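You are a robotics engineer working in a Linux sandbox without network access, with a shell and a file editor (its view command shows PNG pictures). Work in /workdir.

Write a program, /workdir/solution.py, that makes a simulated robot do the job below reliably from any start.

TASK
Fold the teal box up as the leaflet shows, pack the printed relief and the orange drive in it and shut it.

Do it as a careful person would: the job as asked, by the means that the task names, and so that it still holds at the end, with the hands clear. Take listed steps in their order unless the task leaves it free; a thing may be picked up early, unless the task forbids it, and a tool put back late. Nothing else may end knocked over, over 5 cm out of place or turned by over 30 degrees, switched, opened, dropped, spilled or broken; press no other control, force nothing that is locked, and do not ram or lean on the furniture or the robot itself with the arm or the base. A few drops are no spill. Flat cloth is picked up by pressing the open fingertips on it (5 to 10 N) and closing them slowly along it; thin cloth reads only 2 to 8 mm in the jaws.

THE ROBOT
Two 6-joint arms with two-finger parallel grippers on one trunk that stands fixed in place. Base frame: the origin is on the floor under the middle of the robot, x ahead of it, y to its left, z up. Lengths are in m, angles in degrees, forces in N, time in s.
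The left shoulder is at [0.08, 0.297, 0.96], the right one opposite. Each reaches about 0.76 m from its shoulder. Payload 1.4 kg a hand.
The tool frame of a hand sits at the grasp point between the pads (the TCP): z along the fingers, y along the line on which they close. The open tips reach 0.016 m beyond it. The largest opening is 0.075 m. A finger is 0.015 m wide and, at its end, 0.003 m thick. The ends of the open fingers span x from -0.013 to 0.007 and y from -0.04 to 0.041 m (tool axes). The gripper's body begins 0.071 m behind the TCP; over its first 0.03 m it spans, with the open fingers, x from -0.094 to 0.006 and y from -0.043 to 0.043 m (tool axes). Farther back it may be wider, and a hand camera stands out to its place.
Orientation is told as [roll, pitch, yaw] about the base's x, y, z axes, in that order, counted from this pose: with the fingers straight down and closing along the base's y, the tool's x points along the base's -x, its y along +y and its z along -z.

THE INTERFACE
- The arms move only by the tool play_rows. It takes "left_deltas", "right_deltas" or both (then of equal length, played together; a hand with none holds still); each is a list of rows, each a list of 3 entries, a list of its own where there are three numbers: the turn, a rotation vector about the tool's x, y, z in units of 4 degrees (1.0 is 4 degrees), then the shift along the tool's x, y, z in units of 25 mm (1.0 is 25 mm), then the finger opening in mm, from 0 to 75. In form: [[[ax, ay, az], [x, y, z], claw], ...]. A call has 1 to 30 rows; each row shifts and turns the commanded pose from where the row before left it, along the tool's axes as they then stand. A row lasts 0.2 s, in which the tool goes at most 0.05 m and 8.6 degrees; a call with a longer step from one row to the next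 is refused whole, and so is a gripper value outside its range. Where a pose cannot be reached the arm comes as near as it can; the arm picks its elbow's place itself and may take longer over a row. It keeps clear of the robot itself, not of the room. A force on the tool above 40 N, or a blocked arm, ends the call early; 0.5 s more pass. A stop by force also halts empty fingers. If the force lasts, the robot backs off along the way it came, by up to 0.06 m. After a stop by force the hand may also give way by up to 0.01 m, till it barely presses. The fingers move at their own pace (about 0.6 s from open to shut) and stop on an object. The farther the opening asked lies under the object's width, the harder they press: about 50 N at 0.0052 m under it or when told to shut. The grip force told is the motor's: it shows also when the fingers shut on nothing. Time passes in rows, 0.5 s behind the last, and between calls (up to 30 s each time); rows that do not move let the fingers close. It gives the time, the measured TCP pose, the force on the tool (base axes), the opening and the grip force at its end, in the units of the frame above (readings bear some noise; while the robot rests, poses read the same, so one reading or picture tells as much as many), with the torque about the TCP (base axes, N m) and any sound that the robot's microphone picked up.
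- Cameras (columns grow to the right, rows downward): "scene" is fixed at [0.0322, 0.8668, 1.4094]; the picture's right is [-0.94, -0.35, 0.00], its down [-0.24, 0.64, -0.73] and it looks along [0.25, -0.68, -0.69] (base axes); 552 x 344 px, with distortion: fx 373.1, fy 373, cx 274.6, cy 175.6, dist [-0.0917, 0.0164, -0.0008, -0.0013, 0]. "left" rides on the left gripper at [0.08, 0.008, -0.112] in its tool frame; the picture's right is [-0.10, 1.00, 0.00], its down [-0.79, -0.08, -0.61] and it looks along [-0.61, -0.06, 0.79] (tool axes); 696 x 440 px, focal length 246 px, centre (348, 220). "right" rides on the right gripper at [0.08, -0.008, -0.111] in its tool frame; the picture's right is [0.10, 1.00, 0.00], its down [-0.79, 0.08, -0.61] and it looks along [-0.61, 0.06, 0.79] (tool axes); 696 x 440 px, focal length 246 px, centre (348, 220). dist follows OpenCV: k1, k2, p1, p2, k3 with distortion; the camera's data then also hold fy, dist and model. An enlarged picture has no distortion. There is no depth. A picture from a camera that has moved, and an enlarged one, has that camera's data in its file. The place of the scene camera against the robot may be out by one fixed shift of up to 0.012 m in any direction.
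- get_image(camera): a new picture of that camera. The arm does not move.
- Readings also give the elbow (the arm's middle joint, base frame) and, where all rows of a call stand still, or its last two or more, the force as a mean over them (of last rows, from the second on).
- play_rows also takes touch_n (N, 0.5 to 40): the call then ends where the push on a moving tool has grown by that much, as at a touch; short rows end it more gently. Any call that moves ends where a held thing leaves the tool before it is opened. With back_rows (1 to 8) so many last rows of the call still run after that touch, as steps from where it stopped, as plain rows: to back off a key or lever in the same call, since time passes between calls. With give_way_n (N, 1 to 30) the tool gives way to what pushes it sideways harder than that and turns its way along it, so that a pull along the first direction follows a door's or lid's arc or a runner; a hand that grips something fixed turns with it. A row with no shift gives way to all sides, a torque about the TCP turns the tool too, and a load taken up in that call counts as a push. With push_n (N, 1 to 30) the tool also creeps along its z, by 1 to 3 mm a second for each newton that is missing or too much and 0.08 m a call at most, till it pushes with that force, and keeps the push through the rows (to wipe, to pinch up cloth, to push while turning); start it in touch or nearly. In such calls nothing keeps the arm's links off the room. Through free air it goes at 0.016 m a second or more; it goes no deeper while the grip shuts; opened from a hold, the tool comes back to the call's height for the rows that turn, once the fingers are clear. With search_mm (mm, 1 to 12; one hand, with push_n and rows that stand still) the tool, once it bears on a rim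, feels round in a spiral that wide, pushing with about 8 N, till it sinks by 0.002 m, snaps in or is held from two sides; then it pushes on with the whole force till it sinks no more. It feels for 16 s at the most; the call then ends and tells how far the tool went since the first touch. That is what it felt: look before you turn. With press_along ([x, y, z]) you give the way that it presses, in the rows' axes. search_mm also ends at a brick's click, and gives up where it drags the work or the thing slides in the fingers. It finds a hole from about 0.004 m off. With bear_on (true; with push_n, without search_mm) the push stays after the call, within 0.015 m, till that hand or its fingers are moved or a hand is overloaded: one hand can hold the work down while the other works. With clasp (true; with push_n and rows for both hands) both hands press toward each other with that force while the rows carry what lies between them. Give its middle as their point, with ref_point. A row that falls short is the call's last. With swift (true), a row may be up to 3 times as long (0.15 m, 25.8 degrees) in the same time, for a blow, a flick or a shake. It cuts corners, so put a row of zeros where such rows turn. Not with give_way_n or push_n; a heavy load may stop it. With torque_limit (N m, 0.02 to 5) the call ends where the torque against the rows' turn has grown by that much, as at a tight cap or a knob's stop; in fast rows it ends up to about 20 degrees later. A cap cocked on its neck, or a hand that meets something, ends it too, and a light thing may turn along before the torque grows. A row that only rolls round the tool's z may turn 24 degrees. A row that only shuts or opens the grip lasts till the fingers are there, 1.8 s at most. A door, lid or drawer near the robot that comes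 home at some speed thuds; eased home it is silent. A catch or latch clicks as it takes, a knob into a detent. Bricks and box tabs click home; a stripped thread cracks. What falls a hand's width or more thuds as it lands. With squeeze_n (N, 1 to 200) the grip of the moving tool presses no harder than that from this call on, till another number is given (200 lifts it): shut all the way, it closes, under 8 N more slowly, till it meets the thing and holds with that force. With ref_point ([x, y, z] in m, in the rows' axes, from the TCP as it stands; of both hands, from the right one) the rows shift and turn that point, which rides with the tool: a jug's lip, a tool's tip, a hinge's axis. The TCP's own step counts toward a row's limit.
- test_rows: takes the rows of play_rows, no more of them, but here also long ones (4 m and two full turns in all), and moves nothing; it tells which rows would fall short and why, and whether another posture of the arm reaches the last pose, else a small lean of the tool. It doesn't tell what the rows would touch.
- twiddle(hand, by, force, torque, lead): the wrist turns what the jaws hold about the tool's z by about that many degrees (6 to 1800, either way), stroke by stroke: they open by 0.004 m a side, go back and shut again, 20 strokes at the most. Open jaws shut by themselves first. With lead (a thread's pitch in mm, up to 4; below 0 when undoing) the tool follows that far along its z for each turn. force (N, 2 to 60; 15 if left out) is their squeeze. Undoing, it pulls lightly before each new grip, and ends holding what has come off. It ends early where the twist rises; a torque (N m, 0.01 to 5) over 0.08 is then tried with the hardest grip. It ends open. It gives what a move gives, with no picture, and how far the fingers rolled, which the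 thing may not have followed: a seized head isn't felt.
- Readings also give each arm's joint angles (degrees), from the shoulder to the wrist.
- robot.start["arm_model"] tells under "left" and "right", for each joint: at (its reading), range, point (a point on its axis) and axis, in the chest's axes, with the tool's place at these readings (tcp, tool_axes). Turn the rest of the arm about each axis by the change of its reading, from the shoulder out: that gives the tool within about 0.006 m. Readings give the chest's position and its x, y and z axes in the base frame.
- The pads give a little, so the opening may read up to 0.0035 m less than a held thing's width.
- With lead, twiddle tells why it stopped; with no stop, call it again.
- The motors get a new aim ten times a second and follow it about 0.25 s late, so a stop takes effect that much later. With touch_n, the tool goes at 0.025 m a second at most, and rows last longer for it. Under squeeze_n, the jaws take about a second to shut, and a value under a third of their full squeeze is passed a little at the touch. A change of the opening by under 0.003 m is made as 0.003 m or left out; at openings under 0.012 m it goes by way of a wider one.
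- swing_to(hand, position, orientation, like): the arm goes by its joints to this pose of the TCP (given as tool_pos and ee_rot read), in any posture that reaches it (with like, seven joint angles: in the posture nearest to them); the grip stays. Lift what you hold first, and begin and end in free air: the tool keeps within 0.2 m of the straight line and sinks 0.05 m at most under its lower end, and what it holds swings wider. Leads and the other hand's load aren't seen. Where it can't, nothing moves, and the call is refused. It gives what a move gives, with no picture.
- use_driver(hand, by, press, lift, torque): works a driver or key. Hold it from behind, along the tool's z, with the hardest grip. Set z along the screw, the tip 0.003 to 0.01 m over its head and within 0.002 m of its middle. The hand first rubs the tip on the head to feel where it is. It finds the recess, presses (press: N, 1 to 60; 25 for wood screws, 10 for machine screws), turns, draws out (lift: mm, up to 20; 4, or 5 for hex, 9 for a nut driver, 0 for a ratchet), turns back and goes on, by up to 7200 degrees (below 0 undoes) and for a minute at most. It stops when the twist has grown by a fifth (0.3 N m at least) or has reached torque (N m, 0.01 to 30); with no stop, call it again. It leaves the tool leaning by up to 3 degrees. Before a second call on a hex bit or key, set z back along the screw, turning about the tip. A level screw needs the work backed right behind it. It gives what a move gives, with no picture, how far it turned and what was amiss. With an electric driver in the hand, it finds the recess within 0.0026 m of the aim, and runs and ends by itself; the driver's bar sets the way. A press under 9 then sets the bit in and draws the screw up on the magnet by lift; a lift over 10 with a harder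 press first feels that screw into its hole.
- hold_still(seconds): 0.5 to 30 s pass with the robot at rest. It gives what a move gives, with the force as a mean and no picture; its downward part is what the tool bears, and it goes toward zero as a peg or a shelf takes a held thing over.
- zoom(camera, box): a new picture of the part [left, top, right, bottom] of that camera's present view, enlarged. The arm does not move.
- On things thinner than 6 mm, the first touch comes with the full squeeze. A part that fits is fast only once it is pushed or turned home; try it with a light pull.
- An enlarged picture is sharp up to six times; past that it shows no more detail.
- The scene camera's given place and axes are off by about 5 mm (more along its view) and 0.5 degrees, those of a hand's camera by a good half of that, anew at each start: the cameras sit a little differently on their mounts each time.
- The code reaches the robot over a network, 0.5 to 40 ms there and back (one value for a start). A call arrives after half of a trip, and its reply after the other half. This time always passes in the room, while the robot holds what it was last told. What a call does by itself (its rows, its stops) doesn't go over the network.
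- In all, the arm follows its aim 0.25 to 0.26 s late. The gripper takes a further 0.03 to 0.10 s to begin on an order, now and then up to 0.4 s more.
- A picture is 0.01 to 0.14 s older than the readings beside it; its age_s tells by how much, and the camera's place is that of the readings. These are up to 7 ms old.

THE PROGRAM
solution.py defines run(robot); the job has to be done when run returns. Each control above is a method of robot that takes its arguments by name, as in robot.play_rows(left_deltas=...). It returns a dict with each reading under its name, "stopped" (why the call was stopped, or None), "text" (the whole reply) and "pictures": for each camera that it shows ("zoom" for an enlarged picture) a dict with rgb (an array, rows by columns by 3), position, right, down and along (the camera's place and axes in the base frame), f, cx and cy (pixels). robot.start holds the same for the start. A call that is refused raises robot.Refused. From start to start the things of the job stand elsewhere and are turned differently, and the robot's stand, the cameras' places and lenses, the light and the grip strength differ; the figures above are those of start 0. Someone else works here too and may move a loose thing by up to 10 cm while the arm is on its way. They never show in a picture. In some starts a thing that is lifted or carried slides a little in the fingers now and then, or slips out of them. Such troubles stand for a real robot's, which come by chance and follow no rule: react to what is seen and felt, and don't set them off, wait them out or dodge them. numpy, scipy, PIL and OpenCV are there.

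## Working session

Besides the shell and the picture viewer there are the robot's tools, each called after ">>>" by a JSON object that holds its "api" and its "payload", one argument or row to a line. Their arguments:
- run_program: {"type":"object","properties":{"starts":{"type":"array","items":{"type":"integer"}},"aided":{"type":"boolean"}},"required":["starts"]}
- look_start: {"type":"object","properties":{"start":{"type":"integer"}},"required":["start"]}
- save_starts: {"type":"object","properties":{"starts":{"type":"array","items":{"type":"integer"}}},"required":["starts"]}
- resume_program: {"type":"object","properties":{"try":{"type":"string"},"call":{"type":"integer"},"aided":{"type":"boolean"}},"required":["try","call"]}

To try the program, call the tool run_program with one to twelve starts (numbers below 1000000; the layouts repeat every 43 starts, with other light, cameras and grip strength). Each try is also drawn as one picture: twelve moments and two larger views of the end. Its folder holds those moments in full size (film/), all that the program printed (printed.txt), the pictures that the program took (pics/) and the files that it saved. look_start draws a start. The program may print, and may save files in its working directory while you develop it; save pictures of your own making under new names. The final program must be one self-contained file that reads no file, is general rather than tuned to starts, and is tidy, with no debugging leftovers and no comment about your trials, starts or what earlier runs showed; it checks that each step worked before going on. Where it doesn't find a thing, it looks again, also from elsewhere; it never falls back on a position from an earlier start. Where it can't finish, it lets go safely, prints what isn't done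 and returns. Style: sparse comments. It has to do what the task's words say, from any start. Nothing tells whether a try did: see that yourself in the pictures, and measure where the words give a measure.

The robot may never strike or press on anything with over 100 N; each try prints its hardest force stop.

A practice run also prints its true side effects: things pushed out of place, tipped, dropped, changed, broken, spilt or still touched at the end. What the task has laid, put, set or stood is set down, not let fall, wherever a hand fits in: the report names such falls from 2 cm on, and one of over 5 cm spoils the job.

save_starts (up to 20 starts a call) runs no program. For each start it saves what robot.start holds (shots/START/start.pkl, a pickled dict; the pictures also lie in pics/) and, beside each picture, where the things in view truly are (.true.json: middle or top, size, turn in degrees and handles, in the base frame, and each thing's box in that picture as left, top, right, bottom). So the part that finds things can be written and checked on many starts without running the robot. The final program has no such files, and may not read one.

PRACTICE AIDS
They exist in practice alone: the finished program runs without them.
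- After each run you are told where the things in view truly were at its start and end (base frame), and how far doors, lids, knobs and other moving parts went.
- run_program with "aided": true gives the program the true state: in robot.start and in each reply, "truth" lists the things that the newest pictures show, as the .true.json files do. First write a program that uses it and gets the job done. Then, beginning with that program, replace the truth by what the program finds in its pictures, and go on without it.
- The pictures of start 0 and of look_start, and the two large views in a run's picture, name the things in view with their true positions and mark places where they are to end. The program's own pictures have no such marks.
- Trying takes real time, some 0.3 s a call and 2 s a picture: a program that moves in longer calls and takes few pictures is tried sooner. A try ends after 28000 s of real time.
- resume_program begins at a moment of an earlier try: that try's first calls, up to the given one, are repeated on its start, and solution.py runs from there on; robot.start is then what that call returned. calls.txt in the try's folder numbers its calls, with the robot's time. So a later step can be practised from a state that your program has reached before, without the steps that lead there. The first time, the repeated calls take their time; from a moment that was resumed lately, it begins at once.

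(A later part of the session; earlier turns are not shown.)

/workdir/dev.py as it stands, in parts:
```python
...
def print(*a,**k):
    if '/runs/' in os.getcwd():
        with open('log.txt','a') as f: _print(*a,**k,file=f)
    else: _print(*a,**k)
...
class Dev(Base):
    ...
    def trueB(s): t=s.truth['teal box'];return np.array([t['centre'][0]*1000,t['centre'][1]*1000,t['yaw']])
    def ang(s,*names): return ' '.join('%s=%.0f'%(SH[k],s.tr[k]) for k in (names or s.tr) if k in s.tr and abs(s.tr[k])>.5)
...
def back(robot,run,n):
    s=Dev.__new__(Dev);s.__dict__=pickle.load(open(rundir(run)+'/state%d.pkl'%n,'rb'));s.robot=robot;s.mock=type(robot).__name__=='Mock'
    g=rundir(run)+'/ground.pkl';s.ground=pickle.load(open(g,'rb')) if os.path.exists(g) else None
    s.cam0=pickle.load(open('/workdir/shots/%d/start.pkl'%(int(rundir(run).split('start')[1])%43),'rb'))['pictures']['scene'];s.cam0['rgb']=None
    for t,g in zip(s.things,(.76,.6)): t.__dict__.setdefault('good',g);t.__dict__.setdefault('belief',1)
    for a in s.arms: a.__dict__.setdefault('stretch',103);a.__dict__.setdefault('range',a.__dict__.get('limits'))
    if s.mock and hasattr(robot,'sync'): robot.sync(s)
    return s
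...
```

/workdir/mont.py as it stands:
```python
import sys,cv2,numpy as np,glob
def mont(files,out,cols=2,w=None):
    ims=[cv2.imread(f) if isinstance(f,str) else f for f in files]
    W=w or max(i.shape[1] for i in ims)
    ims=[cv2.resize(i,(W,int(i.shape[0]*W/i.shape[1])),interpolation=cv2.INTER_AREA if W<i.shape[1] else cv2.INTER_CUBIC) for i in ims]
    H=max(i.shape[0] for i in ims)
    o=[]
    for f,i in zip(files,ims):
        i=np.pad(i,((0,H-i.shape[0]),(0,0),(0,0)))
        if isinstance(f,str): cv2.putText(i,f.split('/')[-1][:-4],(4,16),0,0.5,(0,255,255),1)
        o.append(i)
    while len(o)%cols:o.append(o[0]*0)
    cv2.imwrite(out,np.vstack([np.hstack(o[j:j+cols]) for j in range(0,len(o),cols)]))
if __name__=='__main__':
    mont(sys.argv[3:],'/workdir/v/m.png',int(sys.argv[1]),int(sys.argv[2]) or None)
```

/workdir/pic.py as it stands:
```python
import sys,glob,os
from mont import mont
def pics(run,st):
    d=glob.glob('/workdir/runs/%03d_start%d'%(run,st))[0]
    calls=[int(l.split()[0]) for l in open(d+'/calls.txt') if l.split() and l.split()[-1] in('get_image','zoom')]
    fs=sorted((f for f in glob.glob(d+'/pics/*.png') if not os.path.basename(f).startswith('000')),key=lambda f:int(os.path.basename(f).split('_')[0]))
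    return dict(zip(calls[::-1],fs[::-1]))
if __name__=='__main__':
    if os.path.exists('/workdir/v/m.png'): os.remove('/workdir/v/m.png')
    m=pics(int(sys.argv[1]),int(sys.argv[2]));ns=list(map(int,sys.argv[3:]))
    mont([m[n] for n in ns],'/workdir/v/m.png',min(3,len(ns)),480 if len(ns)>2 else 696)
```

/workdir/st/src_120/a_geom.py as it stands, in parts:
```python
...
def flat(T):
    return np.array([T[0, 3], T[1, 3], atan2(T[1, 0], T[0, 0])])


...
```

```bash
cd /workdir; cat dev.py; python3 pic.py 120 3 655 664; ls runs/120_start3; ls runs/120_start3/film
```

```text
import sys,glob,pickle,json,time
sys.path.insert(0,'/workdir/src')
import importlib,os
top=importlib.import_module(sorted(os.path.basename(f)[:-3] for f in glob.glob('/workdir/src/?_*.py'))[-1])
globals().update({k:v for k,v in vars(top).items() if not k.startswith('__')})
np.set_printoptions(linewidth=200,suppress=True,precision=1)
import builtins
_print=builtins.print
def print(*a,**k):
    if '/runs/' in os.getcwd():
        with open('log.txt','a') as f: _print(*a,**k,file=f)
    else: _print(*a,**k)
def both(*a,**k):
    if '/runs/' in os.getcwd(): print(*a,**k)
    _print(*[str(x)[:90] for x in a],**k)
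top.print=both
NM={'front wall':'front','wall top':'top','inner wall':'inner','back wall':'back','lid':'lid','lid flap':'flap','left side':'side-','right side':'side+','left front ear':'front ear-','right front ear':'front ear+','left back ear':'back ear-','right back ear':'back ear+','left lid wing':'wing-','right lid wing':'wing+'}
SH={k:(''.join(w[0] for w in k.rstrip('+-').split())+k[-1] if k[-1] in'+-' else k[:3]) for k in NM.values()}
Base=Job
class Dev(Base):
    n=0
    def __init__(s,robot):
        s.truth={};s.tr={};s.absorb(robot.start);s.mock=type(robot).__name__=='Mock';s.clock=0;super().__init__(robot)
    def absorb(s,r):
        for t in r.get('truth',[]):
            k=t['name'].replace('teal box ','');s.truth[k]=t
            if k in NM: s.tr[NM[k]]=t['now']
    def call(s,name,**k):
        r=super().call(name,**k);s.absorb(r);s.n+=1;s.clock=r.get('clock',s.clock)
        if r.get('stopped') or 'out of reach' in r.get('text',''): print(s.n,'STOP',(r.get('stopped') or r['text'][r['text'].find('out of reach')-11:])[:200])
        if r.get('heard'): print(s.n,'SOUND',r['heard'])
        s.save()
        return r
    def trueB(s): t=s.truth['teal box'];return np.array([t['centre'][0]*1000,t['centre'][1]*1000,t['yaw']])
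    def ang(s,*names): return ' '.join('%s=%.0f'%(SH[k],s.tr[k]) for k in (names or s.tr) if k in s.tr and abs(s.tr[k])>.5)
    def look(s,arm,*scans,**k):
        if s.mock: s.n+=1;return s.robot.look(s,arm,scans)
        f=super().look(arm,*scans,**k)
        names=[x for sc in scans for x in([sc[0]] if isinstance(sc,tuple) else sc[0])]
        names+=[k for k in s.tr if k not in names and abs(s.tr[k]-s.angle(k))>5]
        print(s.n,'look',arm.hand[0],f['count'],'%.2f'%f['share'],flat(s.box),flat(s.box)-s.trueB() if s.truth else '',' '.join('%s=%.0f/%.0f'%(SH[k],s.angle(k),s.tr.get(k,-1)) for k in names))
        s.save()
        return f
    def st(s,c,tag,*names):
        a=c.arm;w=c.where()
        print(s.n,tag,'in',w[0],'out',w[1],'F',a.force,'gap %.1f %.0f'%(a.opening,a.grip),s.ang(*names))
    def note(s,c,tag,*names):
        if isinstance(tag,Thing):
            f=names[0];t=s.truth.get('printed relief' if tag.name=='relief' else 'orange drive')
            d=flat(f[2])-[t['centre'][0]*1000,t['centre'][1]*1000,t['yaw']] if f and t else np.zeros(3);d[2]=wrap(d[2],180)
            print(s.n,'spy',tag.name,f and '%.2f %.2f %s %s'%(f[0],f[1],flat(f[2]),d))
        elif c: s.st(c,tag,*s.changed())
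        else: print(s.n,tag,s.ang(*s.changed()))
    def changed(s):
        last=s.__dict__.setdefault('last',{});ch=[k for k in s.tr if abs(s.tr[k]-last.get(k,0))>1.5];last.update({k:s.tr[k] for k in ch});return ch or ['none']
    def save(s):
        keep=s.__dict__.pop("changed",None)
        try: s.save0()
        finally:
            if keep: s.changed=keep
    def save0(s):
        if not s.mock: pickle.dump({k:(v if k!='views' else []) for k,v in s.__dict__.items() if k not in('robot','ground')},open('state%d.pkl'%s.n,'wb'))
        if not s.mock and getattr(s,'ground',None) and s.n<130: pickle.dump(s.ground,open('ground.pkl','wb'))
    def sight(s,arm,yaws,pic=None):
        if s.mock and pic is None: return dict(T=inv(s.box)@arm.eye(),H=np.eye(6)*1000,count=200,share=1)
        f=super().sight(arm,yaws,pic);print(s.n,'sight',f and (f['count'],round(f['share'],2)));return f
    def shot(s,w=60,p=None):
        c=s.robot.start['pictures'].get('scene') if not hasattr(s,'cam0') else s.cam0
        pic=Picture(dict(c,rgb=np.zeros((8,8,3),'u1')));x,y=pic.project(pic.T,s.box[:3,3] if p is None else p)
        x=np.clip(x,w,552-w);y=np.clip(y,w*.62,344-w*.62)
        return s.call('zoom',camera='scene',box=[int(x-w),int(y-w*.62),int(x+w),int(y+w*.62)])
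def traced(name):
    def f(s,*a,**k):
        print(s.n,'>>',name,*[x.name if isinstance(x,Thing) else x if isinstance(x,str) else flat(x) for x in a if isinstance(x,(Thing,str)) or getattr(x,'shape',0)==(4,4)],'t=%.0f'%s.clock);s.save()
        r=getattr(Base,name)(s,*a,**k)
        if name=='survey': print('ground',s.ground.edge,s.ground.end,[next((x for x in range(400,900,5) if s.ground.room(np.array([[x,y,TABLE]]))<=0),0) for y in (-100,20,170,360)])
        return r
    setattr(Dev,name,f)
for k in 'survey fold_sides tuck_ears build_front crease_lid pack shut recover drag pull take put raise_flap raise_front roll_over seat steady raise_lid swing_lid tuck'.split(): traced(k)
def rundir(run): return glob.glob('/workdir/runs/%03d_start%d'%run if isinstance(run,tuple) else '/workdir/runs/%03d_*'%run)[0]
def back(robot,run,n):
    s=Dev.__new__(Dev);s.__dict__=pickle.load(open(rundir(run)+'/state%d.pkl'%n,'rb'));s.robot=robot;s.mock=type(robot).__name__=='Mock'
    g=rundir(run)+'/ground.pkl';s.ground=pickle.load(open(g,'rb')) if os.path.exists(g) else None
    s.cam0=pickle.load(open('/workdir/shots/%d/start.pkl'%(int(rundir(run).split('start')[1])%43),'rb'))['pictures']['scene'];s.cam0['rgb']=None
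    for t,g in zip(s.things,(.76,.6)): t.__dict__.setdefault('good',g);t.__dict__.setdefault('belief',1)
    for a in s.arms: a.__dict__.setdefault('stretch',103);a.__dict__.setdefault('range',a.__dict__.get('limits'))
    if s.mock and hasattr(robot,'sync'): robot.sync(s)
    return s
def getpic(f):
    p=json.load(open(f+'.json'));p['rgb']=cv2.imread(f+'.png')[:,:,::-1].copy();return p
def balls(a):
    T=a.goal;g=a.gap/2;B=[]
    for sy in (1,-1):
        for h,r,xs in ((4,5,(0,)),(14,7,(-1,-11)),(28,8,(-2,-14,-26)),(44,11,(-5,-22,-40)),(62,14,(-8,-32,-56,-78))): B+=[(x,sy*(g+r*.6),-h,r) for x in xs]
    B+=[(x,y,-100,20) for x in (-12,-44,-76) for y in (-30,0,30)]+[(-44,0,z,36) for z in (-135,-170,-205)]+[(80,0,-128,22),(45,0,-140,12),(10,0,-150,12)]
    B=np.array(B,float);F,P,A=a.chain(a.meant)
    arm=[np.r_[P[3],50],np.r_[P[4],45]]+[np.r_[P[3]+(P[2]-P[3])*t,42] for t in (.25,.5,.75,1)]
    return np.vstack([np.c_[apply(T,B[:,:3]),B[:,3]],arm])
def apart(s):
    A,C=balls(s.left),balls(s.right);return (norm(A[:,None,:3]-C[:,:3],axis=2)-A[:,None,3]-C[:,3]).min()
def find(robot,cands):
    if type(robot).__name__=='Mock': return back(robot,*next((c for c in cands if c[0][1]==int(sys.argv[1])),cands[0]))
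    p=np.array(robot.start['left_tool_pos'])*1000;q=np.array(robot.start['right_tool_pos'])*1000
    def d(c):
        b=back(robot,*c);return norm(b.left.chain(b.left.q)[0][:3,3]-p)+norm(b.right.chain(b.right.q)[0][:3,3]-q)
    return back(robot,*min(cands,key=d))
calls.txt
film
film.png
ground.pkl
log.txt
pics
printed.txt
solution.py
state1.pkl
state10.pkl
state100.pkl
state101.pkl
state102.pkl
state103.pkl
state104.pkl
state105.pkl
state106.pkl
state107.pkl
state108.pkl
state109.pkl
state11.pkl
state110.pkl
state111.pkl
state112.pkl
state113.pkl
state114.pkl
state115.pkl
state116.pkl
state117.pkl
state118.pkl
state119.pkl
state12.pkl
state120.pkl
state121.pkl
state122.pkl
state123.pkl
state124.pkl
state125.pkl
state126.pkl
state127.pkl
state128.pkl
state129.pkl
state13.pkl
state130.pkl
state131.pkl
state132.pkl
state133.pkl
state134.pkl
state135.pkl
state136.pkl
state137.pkl
state138.pkl
state139.pkl
state14.pkl
state140.pkl
state141.pkl
state142.pkl
state143.pkl
state144.pkl
state145.pkl
state146.pkl
state147.pkl
state148.pkl
state149.pkl
state15.pkl
state150.pkl
state151.pkl
state152.pkl
state153.pkl
state154.pkl
state155.pkl
state156.pkl
state157.pkl
state158.pkl
state159.pkl
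state16.pkl
state160.pkl
state161.pkl
state162.pkl
state163.pkl
state164.pkl
state165.pkl
state166.pkl
state167.pkl
state168.pkl
state169.pkl
state17.pkl
state170.pkl
state171.pkl
state172.pkl
state173.pkl
state174.pkl
state175.pkl
state176.pkl
state177.pkl
state178.pkl
state179.pkl
state18.pkl
state180.pkl
state181.pkl
state182.pkl
state183.pkl
state184.pkl
state185.pkl
state186.pkl
state187.pkl
state188.pkl
state189.pkl
state19.pkl
state190.pkl
state191.pkl
state192.pkl
state193.pkl
state194.pkl
state195.pkl
state196.pkl
state197.pkl
state198.pkl
state199.pkl
state2.pkl
state20.pkl
state200.pkl
state201.pkl
state202.pkl
state203.pkl
state204.pkl
state205.pkl
state206.pkl
state207.pkl
state208.pkl
state209.pkl
state21.pkl
state210.pkl
state211.pkl
state212.pkl
state213.pkl
state214.pkl
state215.pkl
state216.pkl
state217.pkl
state218.pkl
state219.pkl
state22.pkl
state220.pkl
state221.pkl
state222.pkl
state223.pkl
state224.pkl
state225.pkl
state226.pkl
state227.pkl
state228.pkl
state229.pkl
state23.pkl
state230.pkl
state231.pkl
state232.pkl
state233.pkl
state234.pkl
state235.pkl
state236.pkl
state237.pkl
state238.pkl
state239.pkl
state24.pkl
state240.pkl
state241.pkl
state242.pkl
state243.pkl
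state244.pkl
state245.pkl
state246.pkl
state247.pkl
state248.pkl
state249.pkl
state25.pkl
state250.pkl
state251.pkl
state252.pkl
state253.pkl
state254.pkl
state255.pkl
state256.pkl
state257.pkl
state258.pkl
state259.pkl
state26.pkl
state260.pkl
state261.pkl
state262.pkl
state263.pkl
state264.pkl
state265.pkl
state266.pkl
state267.pkl
state268.pkl
state269.pkl
state27.pkl
state270.pkl
state271.pkl
state272.pkl
state273.pkl
state274.pkl
state275.pkl
state276.pkl
state277.pkl
state278.pkl
state279.pkl
state28.pkl
state280.pkl
state281.pkl
state282.pkl
state283.pkl
state284.pkl
state285.pkl
state286.pkl
state287.pkl
state288.pkl
state289.pkl
state29.pkl
state290.pkl
state291.pkl
state292.pkl
state293.pkl
state294.pkl
state295.pkl
state296.pkl
state297.pkl
state298.pkl
state299.pkl
state3.pkl
state30.pkl
state300.pkl
state301.pkl
state302.pkl
state303.pkl
state304.pkl
state305.pkl
state306.pkl
state307.pkl
state308.pkl
state309.pkl
state31.pkl
state310.pkl
state311.pkl
state312.pkl
state313.pkl
state314.pkl
state315.pkl
state316.pkl
state317.pkl
state318.pkl
state319.pkl
state32.pkl
state320.pkl
state321.pkl
state322.pkl
state323.pkl
state324.pkl
state325.pkl
state326.pkl
state327.pkl
state328.pkl
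state329.pkl
state33.pkl
state330.pkl
state331.pkl
state332.pkl
state333.pkl
state334.pkl
state335.pkl
state336.pkl
state337.pkl
state338.pkl
state339.pkl
state34.pkl
state340.pkl
state341.pkl
state342.pkl
state343.pkl
state344.pkl
state345.pkl
state346.pkl
state347.pkl
state348.pkl
state349.pkl
state35.pkl
state350.pkl
state351.pkl
state352.pkl
state353.pkl
state354.pkl
state355.pkl
state356.pkl
state357.pkl
state358.pkl
state359.pkl
state36.pkl
state360.pkl
state361.pkl
state362.pkl
state363.pkl
state364.pkl
state365.pkl
state366.pkl
state367.pkl
state368.pkl
state369.pkl
state37.pkl
state370.pkl
state371.pkl
state372.pkl
state373.pkl
state374.pkl
state375.pkl
state376.pkl
state377.pkl
state378.pkl
state379.pkl
state38.pkl
state380.pkl
state381.pkl
state382.pkl
state383.pkl
state384.pkl
state385.pkl
state386.pkl
state387.pkl
state388.pkl
state389.pkl
state39.pkl
state390.pkl
state391.pkl
state392.pkl
state393.pkl
state394.pkl
state395.pkl
state396.pkl
state397.pkl
state398.pkl
state399.pkl
state4.pkl
state40.pkl
state400.pkl
state401.pkl
state402.pkl
state403.pkl
state404.pkl
state405.pkl
state406.pkl
state407.pkl
state408.pkl
state409.pkl
state41.pkl
state410.pkl
state411.pkl
state412.pkl
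state413.pkl
state414.pkl
state415.pkl
state416.pkl
state417.pkl
state418.pkl
state419.pkl
state42.pkl
state420.pkl
state421.pkl
state422.pkl
state423.pkl
state424.pkl
state425.pkl
state426.pkl
state427.pkl
state428.pkl
state429.pkl
state43.pkl
state430.pkl
state431.pkl
state432.pkl
state433.pkl
state434.pkl
state435.pkl
state436.pkl
state437.pkl
state438.pkl
state439.pkl
state44.pkl
state440.pkl
state441.pkl
state442.pkl
state443.pkl
state444.pkl
state445.pkl
state446.pkl
state447.pkl
state448.pkl
state449.pkl
state45.pkl
state450.pkl
state451.pkl
state452.pkl
state453.pkl
state454.pkl
state455.pkl
state456.pkl
state457.pkl
state458.pkl
state459.pkl
state46.pkl
state460.pkl
state461.pkl
state462.pkl
state463.pkl
state464.pkl
state465.pkl
state466.pkl
state467.pkl
state468.pkl
state469.pkl
state47.pkl
state470.pkl
state471.pkl
state472.pkl
state473.pkl
state474.pkl
state475.pkl
state476.pkl
state477.pkl
state478.pkl
state479.pkl
state48.pkl
state480.pkl
state481.pkl
state482.pkl
state483.pkl
state484.pkl
state485.pkl
state486.pkl
state487.pkl
state488.pkl
state489.pkl
state49.pkl
state490.pkl
state491.pkl
state492.pkl
state493.pkl
state494.pkl
state495.pkl
state496.pkl
state497.pkl
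state498.pkl
state499.pkl
state5.pkl
state50.pkl
state500.pkl
state501.pkl
state502.pkl
state503.pkl
state504.pkl
state505.pkl
state506.pkl
state507.pkl
state508.pkl
state509.pkl
state51.pkl
state510.pkl
state511.pkl
state512.pkl
state513.pkl
state514.pkl
state515.pkl
state516.pkl
state517.pkl
state518.pkl
state519.pkl
state52.pkl
state520.pkl
state521.pkl
state522.pkl
state523.pkl
state524.pkl
state525.pkl
state526.pkl
state527.pkl
state528.pkl
state529.pkl
state53.pkl
state530.pkl
state531.pkl
state532.pkl
state533.pkl
state534.pkl
state535.pkl
state536.pkl
state537.pkl
state538.pkl
state539.pkl
state54.pkl
state540.pkl
state541.pkl
state542.pkl
state543.pkl
state544.pkl
state545.pkl
state546.pkl
state547.pkl
state548.pkl
state549.pkl
state55.pkl
state550.pkl
state551.pkl
state552.pkl
state553.pkl
state554.pkl
state555.pkl
state556.pkl
state557.pkl
state558.pkl
state559.pkl
state56.pkl
state560.pkl
state561.pkl
state562.pkl
state563.pkl
state564.pkl
state565.pkl
state566.pkl
state567.pkl
state568.pkl
state569.pkl
state57.pkl
state570.pkl
state571.pkl
state572.pkl
state573.pkl
state574.pkl
state575.pkl
state576.pkl
state577.pkl
state578.pkl
state579.pkl
state58.pkl
state580.pkl
state581.pkl
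state582.pkl
state583.pkl
state584.pkl
state585.pkl
state586.pkl
state587.pkl
state588.pkl
state589.pkl
state59.pkl
state590.pkl
state591.pkl
state592.pkl
state593.pkl
state594.pkl
state595.pkl
state596.pkl
state597.pkl
state598.pkl
state599.pkl
state6.pkl
state60.pkl
state600.pkl
state601.pkl
state602.pkl
state603.pkl
state604.pkl
state605.pkl
state606.pkl
state607.pkl
state608.pkl
state609.pkl
state61.pkl
state610.pkl
state611.pkl
state612.pkl
state613.pkl
state614.pkl
state615.pkl
state616.pkl
state617.pkl
state618.pkl
state619.pkl
state62.pkl
state620.pkl
state621.pkl
state622.pkl
state623.pkl
state624.pkl
state625.pkl
state626.pkl
state627.pkl
state628.pkl
state629.pkl
state63.pkl
state630.pkl
state631.pkl
state632.pkl
state633.pkl
state634.pkl
state635.pkl
state636.pkl
state637.pkl
state638.pkl
state639.pkl
state64.pkl
state640.pkl
state641.pkl
state642.pkl
state643.pkl
state644.pkl
state645.pkl
state646.pkl
state647.pkl
state648.pkl
state649.pkl
state65.pkl
state650.pkl
state651.pkl
state652.pkl
state653.pkl
state654.pkl
state655.pkl
state656.pkl
state657.pkl
state658.pkl
state659.pkl
state66.pkl
state660.pkl
state661.pkl
state662.pkl
state663.pkl
state664.pkl
state665.pkl
state666.pkl
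state667.pkl
state668.pkl
state67.pkl
state68.pkl
state69.pkl
state7.pkl
state70.pkl
state71.pkl
state72.pkl
state73.pkl
state74.pkl
state75.pkl
state76.pkl
state77.pkl
state78.pkl
state79.pkl
state8.pkl
state80.pkl
state81.pkl
state82.pkl
state83.pkl
state84.pkl
state85.pkl
state86.pkl
state87.pkl
state88.pkl
state89.pkl
state9.pkl
state90.pkl
state91.pkl
state92.pkl
state93.pkl
state94.pkl
state95.pkl
state96.pkl
state97.pkl
state98.pkl
state99.pkl
00_0s.png
01_38s.png
02_79s.png
03_115s.png
04_164s.png
05_235s.png
06_377s.png
07_522s.png
08_682s.png
09_799s.png
10_934s.png
11_1050s.png
```

View /workdir/v/m.png

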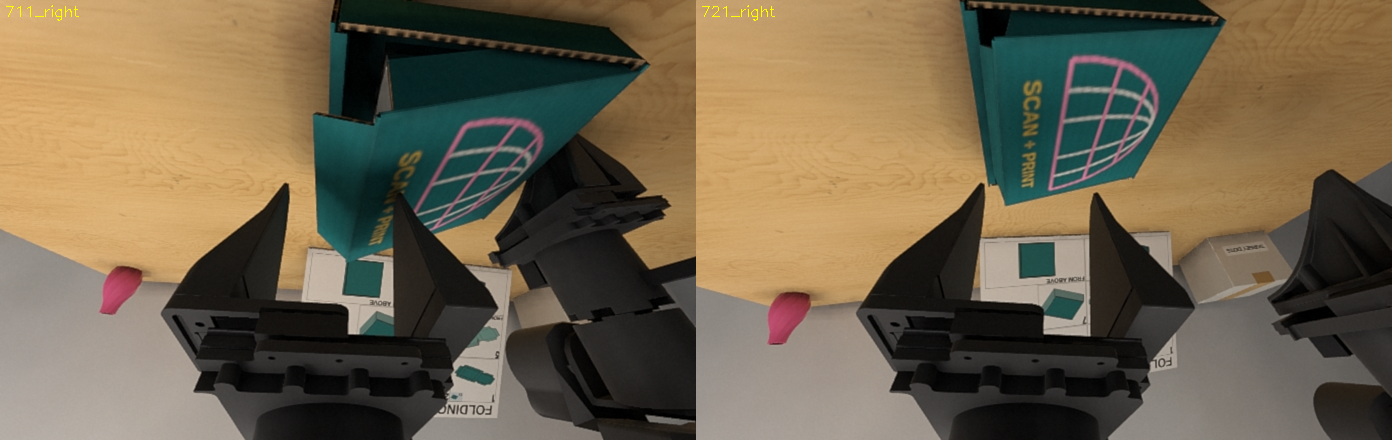

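```bash
cd /workdir; for s in 21 16 25 7 3 5 1 4 8 10 11 17; do echo "== $s"; grep -n -B2 -E "STOP (a force|the force|.*40|.*[Bb]lock)|Trouble: (the box|the front)" runs/120_start$s/log.txt | grep -v "^--" | cut -c1-170; done | head -120
```

```text
== 21
50-176 look l 165 0.83 [358.4 154.4  -0.8] [-14.6  -2.6   0.2] s+=81/81
51-182 overfold in [-54.3   4. ] out [-19.1  23. ] F [-0.3  0.3 18.9] gap 40.0 0 s+=134 fe+=-1 be+=-1
52:183 STOP stopped in row 4 (left hand): the force on the tool passed its limit at 40 N (the readings are from after the stop); the commanded pose is now the measured on
97-346 ear 8 0 be-=92 fe+=144
98-350 look r 138 0.94 [399.8 135.7   0.9] [-11.2  -4.3  -0.1] fe+=81/82
99:352 STOP stopped in row 2 (right hand): the force on the tool passed its limit at 40 N (the readings are from after the stop); the commanded pose is now the measured o
164-578 215 in [-30.1  38. ] out [ 5.9 24.6] F [-1.2 -6.2 15.6] gap 38.5 29 s-=92 fe-=97 fro=73 top=33 inn=92 fe+=88
165-582 228 in [-30.5  37.6] out [ 4.3 22.7] F [-2.7 -5.1 16.2] gap 37.8 31 top=24 inn=101
166:583 STOP stopped in row 4 (right hand): the force on the tool passed its limit at 40 N (the readings are from after the stop); the commanded pose is now the measured 
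246-819 roll in [-4.3  0.5] out [25.7 14.5] F [-7.  -0.4 17.6] gap 33.1 0 
247-823 look l 112 0.89 [380.7 111.2   2.6] [-15.3  -0.8  -0.4] w-=0/0
248:829 STOP stopped in row 6 (left hand): the force on the tool passed its limit at 40 N (the readings are from after the stop); the commanded pose is now the measured o
== 16
33-98 roll in [-25.5   1. ] out [21.1 16.1] F [ 5.4 -1.  18. ] gap 49.0 10 s+=31
34-102 look l 171 0.98 [274.2 153.7  -4.6] [-15.8   1.7  -0.6] s+=8/10
35:Trouble: the box has slid away
60-184 held in [-60.2   2.7] out [-29.8   7.1] F [ 5.  -1.7 16.3] gap 30.7 5 s+=116
61-189 look l 165 0.88 [264.5 146.6  -3.6] [-16.5  -0.4  -0.6] s+=82/79
62:Trouble: the box has slid away
91-286 ear 0 12 s-=80 be+=90 be-=157
92-290 look l 177 0.90 [372.3 135.3   0.3] [-21.7  -0.7  -0.7] be-=91/91
93:298 STOP stopped in row 2 (right hand): the force on the tool passed its limit at 40 N (the readings are from after the stop); the commanded pose is now the measured o
== 25
113-386 >> roll_over t=610
114-390 up in [-64.1 111.3] out [-25.7  46.8] F [-0.5 -0.7  0.9] gap 75.2 0 s-=84 fro=19 top=103 s+=85
115:Trouble: the front wall does not stand up
== 7
38-142 roll in [-22.9  -0.9] out [16.6 11.5] F [ 4.6 -1.8 15.1] gap 41.4 0 
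39-146 look l 141 0.74 [331.3 146.4  -3.8] [-17.7   1.4   0.2] s+=3/7
40:Trouble: the box has slid away
49-178 roll in [-21.   -0.6] out [19.5 12.7] F [ 5.3 -2.3 13.9] gap 42.6 2 s+=24
50-184 look l 137 0.77 [342.8 145.6  -1.8] [-17.2   2.6   0.2] s+=5/9
51:Trouble: the box has slid away
92-331 crush in [-61.2   5.3] out [-32.2   9.6] F [-4.4  0.1 15.8] gap 29.3 3 fe-=-6 be-=-7 s-=138
93-332 held in [-61.4   5.1] out [-32.4   9.4] F [-2.7  0.7 16.5] gap 29.3 3 
94:333 STOP stopped in row 2 (left hand): the force on the tool passed its limit at 40 N (the readings are from after the stop); the commanded pose is now the measured on
196-658 roll in [-25.2   1.3] out [ 8.6 12.1] F [ 3.9  0.4 14. ] gap 35.5 0 w+=6
197-662 look l 138 0.92 [382.7 148.6  -2.1] [-15.3   2.6  -0.1] w+=9/6
198:667 STOP stopped in row 11 (left hand): the force on the tool passed its limit at 40 N (the readings are from after the stop); the commanded pose is now the measured 
== 3
== 5
== 1
75-263 ear 8 0 be-=93 s+=85 fe+=142
76-267 look r 130 0.94 [382.2 139.6   3.7] [7.2 7.6 0.7] fe+=81/81
77:269 STOP stopped in row 2 (right hand): the force on the tool passed its limit at 40 N (the readings are from after the stop); the commanded pose is now the measured o
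80-279 look l 264 0.87 [383.8 138.5   3.3] [7.8 5.5 0.3] 
81-279 >> tuck_ears t=447
82:292 STOP stopped in row 2 (right hand): the force on the tool passed its limit at 40 N (the readings are from after the stop); the commanded pose is now the measured o
== 4
== 8
79-311 ear 8 0 s+=84 fe+=142 be-=93
80-315 look r 115 0.80 [384.9 137.9   0.3] [-7.1 -0.1  0.3] fe+=82/81 fe-=0/-10
81:317 STOP stopped in row 2 (right hand): the force on the tool passed its limit at 40 N (the readings are from after the stop); the commanded pose is now the measured o
== 10
106-341 look l 169 0.81 [383.6 146.2   0.1] [ 1.6 -1.8  0.1] top=86/82
107-341 >> raise_front t=575
108:347 STOP stopped in row 14 (left hand): the force on the tool passed its limit at 40 N (the readings are from after the stop); the commanded pose is now the measured 
== 11
39-113 over in [-31.9   3.3] out [-9.7 15.5] F [ 0.8  0.8 16.2] gap 25.3 2 s+=122
40-118 look l 180 0.82 [400.3 143.6   0.3] [-1.7 -2.4  0.3] s+=74/74
41:122 STOP stopped in row 6 (left hand): the force on the tool passed its limit at 40 N (the readings are from after the stop); the commanded pose is now the measured on
== 17
```

```bash
cd /workdir; cat src/g_fold.py
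```

```text
from f_stage import *


class Folder(Stager):
    """The hand moves that bend the card."""
    draw = 7.7

    def pin(self, arm, u, v, press, lean=35, roll=0, brace=0, height=3):
        """Holds the card down with the shut fingertips."""
        options = [self.facing(arm, apply(self.box, [u, v, height]), lean + k, 0, -roll * arm.side) for k in (0, -5, 5, -10, 10, -15, 15, -20)]
        T = next((T for T in options if arm.margin(aim(T, 0, -press * Z), raised(T, 90)) > 4), options[0])
        self.travel(arm, raised(T, 90), 0)
        self.go(arm, raised(T, 10))
        self.settle(arm, 3)
        self.go(arm, raised(T, -3), aim(T, 0, -press * Z), aim(T, 0, -press * Z - brace * self.box[:3, 1]), pace=4)

    def land(self, c, d, roll, height, gap=75):
        self.go(c.arm, c.tips(-d, height, roll, gap))
        self.settle(c.arm)
        self.go(c.arm, c.tips(-d, 7, roll, gap), pace=9)

    def let_go(self, c, d, roll):
        gap = c.arm.opening
        way = ((roll, 10, 20, 12), (roll, 20, 35, 10), (roll - 4, 65, 70, 8), (roll / 2, 75, 75, 6))
        self.go(c.arm, *[c.tips(-d, 3, r, min(gap + wide, 75), (0, -force), shut=min(gap + wider, 75)) for r, wide, wider, force in way],
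                c.tips(-d, 4, 7, 75, (0, -2)), c.tips(-d, 12, 0, 75))

    def catch(self, c, length, attempt, jointed, d=17, press=23):
        """Lifts a flat flap by friction on its edge, with the outer tip just down on the table."""
        arm, origin, gap = c.arm, c.origin, length + d
        squeeze, drop = ((16, 2.2), (13, 2.7), (17, 1.8), (12, 2.2), (14, 3.1))[attempt % 5]
        if self.ground.support(apply(self.box, [origin + length * c.way])) < -15:
            drop += 2
        # The arm's springs pull less toward the robot than away from it.
        far = self.box[0, :3] @ c.way > 0.5
        force = (-self.draw if far else -5, -press)
        tilt = -atan2(drop, gap + 6)
        self.land(c, d, tilt, 14, gap + 6)
        arm.stretch = 136
        self.go(arm, *[c.tips(-d, 3, tilt, gap + 6, (0, -k)) for k in (0, 5, press)], pace=2)
        inner, outer = c.where()
        c.origin = origin + (inner + [d, -3]) @ [c.way, Z]
        tilt = -atan2(2 * drop - (inner - outer)[1], gap + 3)
        self.go(arm, c.tips(-d, 3, tilt, gap + 6, force), *[c.tips(-d, 3, tilt, gap, force, shut=length)] * 4, squeeze_n=squeeze)
        self.note(c, 'sq')
        c.origin = origin + (c.where()[0] + [d, -3]) @ [c.way, Z]
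        rolls = range(0, 13, 3) if jointed else range(0, 15, 2) if far else range(0, 25, 3)
        self.go(arm, *[c.tips(-d, 3, roll, arm.opening, force, shut=length) for roll in rolls])
        arm.stretch = 122
        if far:
            self.go(arm, *[c.tips(-d, 3, roll, arm.opening, force, shut=length) for roll in (16, 18, 20)])
        elif jointed:
            # Squeezed hard, a flap with a second crease in it would buckle there.
            self.note(c, 'half')
            self.go(arm, *[c.tips(-d, 3, roll, arm.opening, (-1, -press), shut=length) for roll in (12, 12, 15, 18, 21, 24, 27)], squeeze_n=8)
        self.note(c, 'roll')
        if far and c.where()[0, 0] < -d - 16:
            # The card slid on the table.
            self.draw = max(self.draw - 1.2, 5)
        self.let_go(c, d, 20 if far else 24)
        c.origin, arm.stretch = origin, arm.STRETCH

    def pinch(self, c, d, length, angle, end, seconds, top=28, press=22):
        """Bends a flap further: one tip bears on the box, d from the crease, the other pad gets under the edge, the hand rolls."""
        arm, origin = c.arm, c.origin
        gap = d + length * cos(angle) + 1.5 * sin(angle)

        def bear(roll, gap, shut=None, force=press):
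            return c.tips(-d, 3, roll, gap, (0, -force), shut=shut)

        self.land(c, d, -1, length * sin(angle) + 12)
        self.go(arm, bear(-1, 75, force=0), bear(-1, 75, force=5), bear(-1, 75), *[bear(-1, gap, gap - 8)] * (4 if gap > 62 else 7), pace=2, squeeze_n=5)
        self.note(c, 'sq')
        c.origin = origin + (c.where()[0] + [d, -3]) @ [c.way, Z]
        lever = d + np.clip(arm.opening - gap, -6, 6)
        height = length * sin(angle) - 1.5 - 1.5 * cos(angle) + arm.opening * sin(1)
        way = []
        for roll in (*np.linspace(2, top, 9), top):
            rise = min(lever * sin(roll) + height + 1.5 * cos(roll), 0.9 * length)
            gap = lever * cos(roll) + np.sqrt(length ** 2 - rise ** 2) + 1.5 * sin(angle) - 1 - 2.5 * roll / top
            way.append(bear(roll, min(gap, arm.opening), gap))
        self.go(arm, *way, squeeze_n=14)
        self.note(c, 'roll')
        if rise > 0.82 * length and end > top + 90:
            last = (lever * sin(end) + 1.5) / sin(end - top) - 2
            self.go(arm, *[bear(top, g) for g in np.linspace(gap, min(last, gap), 7)], squeeze_n=20)
            self.note(c, 'over')
        self.hold(seconds if rise > 0.82 * length else 2)
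        self.let_go(c, d, top)
        c.origin = origin

    def overfold(self, c, length, angle, end, seconds, crush, pull):
        """Closes the jaws over a standing flap, to lay it in past the upright."""
        edge = length * cos(angle) + 1.5
        d = min(68 - edge, c.room)

        def bear(roll, gap, share=1.0):
            return c.tips(-d, 3, roll, gap, -share * np.array([pull, 18 + min(pull, 3)]))

        def sweep():
            for a in np.linspace(93, end, int((end - 93) / 7) + 2):
                s, z = 0.72 * length * ray(a) + 1.5 * ray(a - 90) + [d, -1.5]
                roll = min(a - 88, 28, atan2(z, s))
                yield roll, (d * sin(a) + 1.5 + 1.5 * cos(a)) / sin(a - roll)

        self.land(c, d, 0, length + 10)
        self.go(c.arm, bear(0, 75, 0), bear(0, 75), pace=2, squeeze_n=30)
        self.go(c.arm, *[bear(0, gap) for gap in np.arange(d + edge, d + 3, -5)], *[bear(*k) for k in sweep()])
        self.note(c, 'overfold')
        slip = np.clip(c.where()[0, 0] + d, 0, 9) * (end < 150)
        d -= slip
        path = list(sweep())
        if slip > 3:
            self.go(c.arm, *[bear(*path[-1])] * 3)
            self.note(c, 'more')
        if crush and angle > 68 and d > 46:
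            self.crush(c, crush, seconds)
        else:
            self.hold(seconds)
        self.go(c.arm, *[bear(roll, gap + 6, 0.55) for roll, gap in path[:2:-2]], bear(8, 70, 0.45), c.tips(-d, 8, 0, 75))

    def crush(self, c, press, seconds):
        """Leans on the laid-in flap with the outer tip alone."""
        gap, reach = c.arm.opening, c.where()[1] - [0, 1.5]
        way = [c.tips(*([0, 1.5] + norm(reach) * ray(atan2(*reach[::-1]) + k)), roll, gap - k / 3, (-0.21 * press, -press), outer=True)
               for k, roll in ((4, 26), (9, 22), (15, 16), (20, 10))]
        self.go(c.arm, *way)
        self.note(c, 'crush')
        self.hold(seconds)
        self.note(c, 'held')
        self.go(c.arm, *way[2::-1])

    def crease(self, name):
        """The crease of a flap that one hand can raise, and the flap's length."""
        if name == 'top':
            return Crease(self, self.left, [-12, -129.5], [0, -1], -1, room=36), 47.1
        s = -1 if name[-1] == '-' else 1
        at, way, flip, length = {'side': ([81.5 * s, 30], [s, 0], s, 41.8), 'wing': ([77.1 * s, 221], [s, 0], -s, 33.5),
                                 'flap': ([0, 292.5], [0, 1], 1, 32)}[name[:4]]
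        return Crease(self, self.left, at, way, flip), length

    def flap_need(self, name):
        c, length = self.crease(name)
        way = [c.tips(length - 69, 3, -3, 75, (0, -22)), c.tips(-44, 3, 28, 50, (0, -22))]
        beyond = c.origin + (length + 14) * c.way + np.outer([-15, 15], np.cross(Z, c.way))
        return self.need(c.arm, way, beyond, c.origin - 17 * c.way)

    def raise_flap(self, name, wanted, enough, end, seconds, crush=0):
        """Bends a flap again and again until it stays up."""
        (c, length), folds, place, most = self.crease(name), 0, self.box[:2, 3], 110
        # A flat flap can look slightly raised; if it is untouched, or a pinch has not helped, it counts as flat.
        doubtful = self.angle(name) < 5

        def view(angle):
            # An edge tells little while it moves along the line of sight, or while the flap is seen edge on.
            slanted = name == 'top' or name == 'side+' and angle < 5.5 or name[:4] == 'wing' and angle > 54
            return c.tips(-60, 75, 20, 75) if slanted else c.tips(-35, 75, 0, 75)

        self.lift(c.arm, 70)
        self.travel(c.arm, view(self.angle(name)))
        for attempt in range(27):
            self.look(c.arm, (name, 0, most))
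            angle = self.angle(name)
            most = min(2 * angle + 50, 110)
            if angle >= (enough if folds else wanted) or folds == 4 or attempt == 26:
                break
            if self.ground.support(apply(self.box, [c.origin - 17 * c.way])) < 11:
                raise Trouble('the box is too near the edge')
            if norm(self.box[:2, 3] - place) > 25 and not self.suits(self.flap_need(name)):
                raise Trouble('the box has slid away')
            if angle < (2.5 if attempt > 3 and attempt % 3 == 1 else 5.5) or angle < 13 and doubtful:
                self.catch(c, length, attempt, name == 'top')
                doubtful = False
            elif angle < (63 if name == 'top' else 54):
                doubtful = True
                self.pinch(c, min(69 - length * cos(angle), 0.78 * c.room), length, max(angle, 5.5), min(end, 135), seconds)
            else:
                flat_down = end > 150
                self.overfold(c, length, angle, min(end + 4 * folds * flat_down, 170), min(seconds * (1 + folds), 25), crush, (3 + folds) * flat_down)
                folds += 1
            self.go(c.arm, raised(c.arm.goal, 50), view(angle))
        if angle < enough - 4:
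            raise Trouble('the %s does not stay up' % name.strip('+-'))

    def at_ear(self, arm, su, sv, a, lean=0, tilt=0, back=0, r=36):
        """The shut fingers behind an ear. The tip starts low and ahead of the finger; a push higher up would bend the side."""
        side, v, early = self.angle('side+' if su > 0 else 'side-'), sv * Y, max(cos(a), 0)
        up, inward = su * cos(side) * X + sin(side) * Z, cos(side) * Z - su * sin(side) * X
        hinge = np.array([81.5 * su, 83.2 * sv, 1.5]) + (14 - 7 * early) * up
        p = apply(self.box, hinge + r * (cos(a) * v + sin(a) * inward) + (6 + back) * (sin(a) * v - cos(a) * inward))
        T = self.facing(arm, p, lean, -np.clip(wrap(sv * 90 + flat(self.box)[2] - arm.bearing(p)), -112, 112))
        return pose(p, rot(self.box[:3, 1], -tilt * early) @ T[:3, :3])

    def before_ear(self, arm, su, sv, angle, lean=0):
        slant = su * (inv(self.box) @ self.at_ear(arm, su, sv, 0, lean))[0, 0]
        return self.at_ear(arm, su, sv, angle, lean, 0, 18 + 34 * cos(angle) * max(slant, 0))

    def ear_need(self, sv):
        arm = self.left if sv > 0 else self.right
        return self.need(arm, [self.before_ear(arm, -1, sv, 0)])

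    def push_ear(self, arm, su, sv, angle, end, seconds):
        """Sweeps an ear inward."""
        def margin(lean):
            return min(arm.margin(*[self.at_ear(arm, su, sv, a, lean) for a in (angle, 90, end)]), 5)

        lean = max((0, 8, 16, 24, 32, 40), key=margin)
        tilt = next((k for k in (12, 8, 4) if su < 0 and arm.margin(self.at_ear(arm, su, sv, angle, lean, k)) > 3), 0)
        start = self.before_ear(arm, su, sv, angle, lean)
        self.travel(arm, raised(start, 60), 0)
        self.go(arm, start)
        self.settle(arm, 2.5)
        self.go(arm, *[self.at_ear(arm, su, sv, a, lean, tilt) for a in np.linspace(angle, end, int((end - angle) / 10) + 2)])
        self.note(None, 'ear %d %d' % (lean, tilt))
        self.hold(seconds)
        way = [self.at_ear(arm, su, sv, a, lean) for a in np.linspace(end, 60, 6)]
        self.go(arm, *way, raised(way[-1], 85))

    def fold_ears(self, sv, wanted, end, seconds):
        arm = self.left if sv > 0 else self.right
        helper, names = self.other(arm), [('back ear' if sv > 0 else 'front ear') + k for k in '+-']
        self.lift(arm, 120)
        self.park(arm)
        self.pin(helper, 0, -105 * sv, 12, 35, 10)
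        for su, name in zip((1, -1), names):
            for attempt in range(3):
                if self.angle(name) < wanted:
                    self.push_ear(arm, su, sv, self.angle(name), min(end + 5 * attempt, 170), seconds * (1 + attempt))
                    self.look(arm, (name, 0, 120))
        self.lift(helper, 100)
        if min(map(self.angle, names)) < wanted - 8:
            raise Trouble('an ear does not stay in')
```

```bash
cd /workdir; cat > t_stop.py <<'E'
from dev import *
class R: pass
for st,n in ((21,352),(1,269),(1,292),(8,317),(16,298)):
    for k in (n-1,n):
        b=back(R(),(120,st),k);a=b.right
        T=inv(b.box)@a.tip();G=inv(b.box)@a.goal
        print(st,k,'tip',T[:3,3],'goal',G[:3,3],'x',T[:3,0].round(2)*100,'z',T[:3,2]*100,'F',a.force,'gap',round(a.opening,1),'q',a.q,'dbox',flat(b.box)-b.trueB())
    print('   ',b.ang())
E
python3 t_stop.py; sed -n 88,96p runs/120_start16/log.txt | cut -c1-400
```

```text
21 351 tip [-138.4 -136.9   50. ] goal [-122.2 -119.2   59.1] x [-53.  85.  -1.] z [ -3.   -3.  -99.9] F [0.3 1.2 0.4] gap 0.0 q [ 48.7  32.  102.9  43.1  88.8 105.6] dbox [-11.2  -4.3  -0.1]
21 352 tip [-122.8 -120.1    4.9] goal [-122.9 -120.1    4.7] x [-53.  85.   0.] z [  -0.4    0.  -100. ] F [ 0.8  0.2 -0.2] gap 0.0 q [ 48.5  38.8 106.   33.4  88.8 105.7] dbox [-12.2  -3.3  -0.1]
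    s-=78 fe-=-1 be-=92 s+=79 fe+=82 be+=90
1 268 tip [-136.3 -132.4   53.3] goal [-121.4 -119.2   59.9] x [-51.  86.  -1.] z [ -2.3  -2.9 -99.9] F [ 1.   0.9 -0.4] gap 0.0 q [ 50.2  28.8 107.1  46.5  91.5 110.1] dbox [7.2 7.6 0.7]
1 269 tip [-124.1 -119.6    1.9] goal [-124.7 -119.2    1.7] x [-51.  86.  -0.] z [  -0.5   -0.5 -100. ] F [-0.3 -0.1 -0.6] gap 0.0 q [ 50.1  36.3 111.3  35.4  91.4 110.2] dbox [7.2 7.6 0.7]
    be-=93 s-=79 fe-=-1 be+=94 fla=1 s+=83 top=1 fe+=81
1 291 tip [-123.6 -121.5   46.3] goal [-121.6 -119.2   60.8] x [-52.  86.  -0.] z [  -1.6   -1.6 -100. ] F [ 0.4 -0.4 -0.4] gap 0.0 q [ 49.7  29.  107.4  46.3  91.3 109.7] dbox [5.8 4.5 0.3]
1 292 tip [-123.8 -120.3    1.8] goal [-124.7 -119.6    1.6] x [-52.  86.  -0.] z [  -0.5   -0.3 -100. ] F [ 0.1  0.3 -0.6] gap 0.0 q [ 49.9  36.3 111.3  35.2  91.2 109.9] dbox [4.8 4.5 0.3]
    be-=93 s-=79 fe-=-1 be+=94 fla=1 s+=83 top=1 fe+=81
8 316 tip [-136.  -136.6   51.3] goal [-123.6 -119.2   61.2] x [-57.  82.  -1.] z [ -2.3  -3.  -99.9] F [ 0.3 -1.6 -1.1] gap 0.0 q [ 51.1  30.  105.9  43.4  91.1 104.7] dbox [-7.1 -0.1  0.3]
8 317 tip [-123.5 -120.1    3.2] goal [-124.2 -119.7    3. ] x [-57.  82.  -0.] z [  -0.2   -0.4 -100. ] F [0.4 0.2 0.4] gap 0.0 q [ 51.2  37.3 109.1  33.1  91.1 104.8] dbox [-8.1 -0.1  0.3]
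    s+=83 be+=96 fe+=81 s-=79 be-=93 fe-=-10
16 297 tip [ 119.2 -112.5   48.6] goal [ 106.5 -119.2   61.9] x [-26.  96.   6.] z [ 13.1   9.6 -98.7] F [-2.4 -1.2 -0.4] gap 0.0 q [ 30.5  59.2  52.6  60.8  86.9 103.7] dbox [-24.7  -0.7  -0.7]
16 298 tip [ 105.9 -120.8   34.8] goal [ 105.5 -120.2   34.6] x [-26.  96.   5.] z [ 10.8   8.1 -99.1] F [-3.5 -2.   0.8] gap 0.0 q [ 30.3  61.   55.2  56.9  86.9 103.6] dbox [-25.7   0.3  -0.7]
    s+=76 fe+=-1 s-=80 fe-=-1 be+=90 be-=91
269 >> tuck_ears t=425
279 ear 0 0 s+=76 s-=85 fe-=-1 be+=156 be-=-2
283 look l 152 0.84 [371.6 136.   -0.1] [-22.4   0.   -1.1] be+=91/90
286 ear 0 12 s-=80 be+=90 be-=157
290 look l 177 0.90 [372.3 135.3   0.3] [-21.7  -0.7  -0.7] be-=91/91
298 STOP stopped in row 2 (right hand): the force on the tool passed its limit at 40 N (the readings are from after the stop); the commanded pose is now the measured one
Trouble: a move was cut short: stopped in row 2 (right hand): the force on the tool passed its limit at 40 N (the readings are from after the stop); the commanded pose is now the measured one
298 >> recover t=490
308 look l 239 0.88 [380.1 138.1   0.5] [-17.9   2.1  -0.5] 
```

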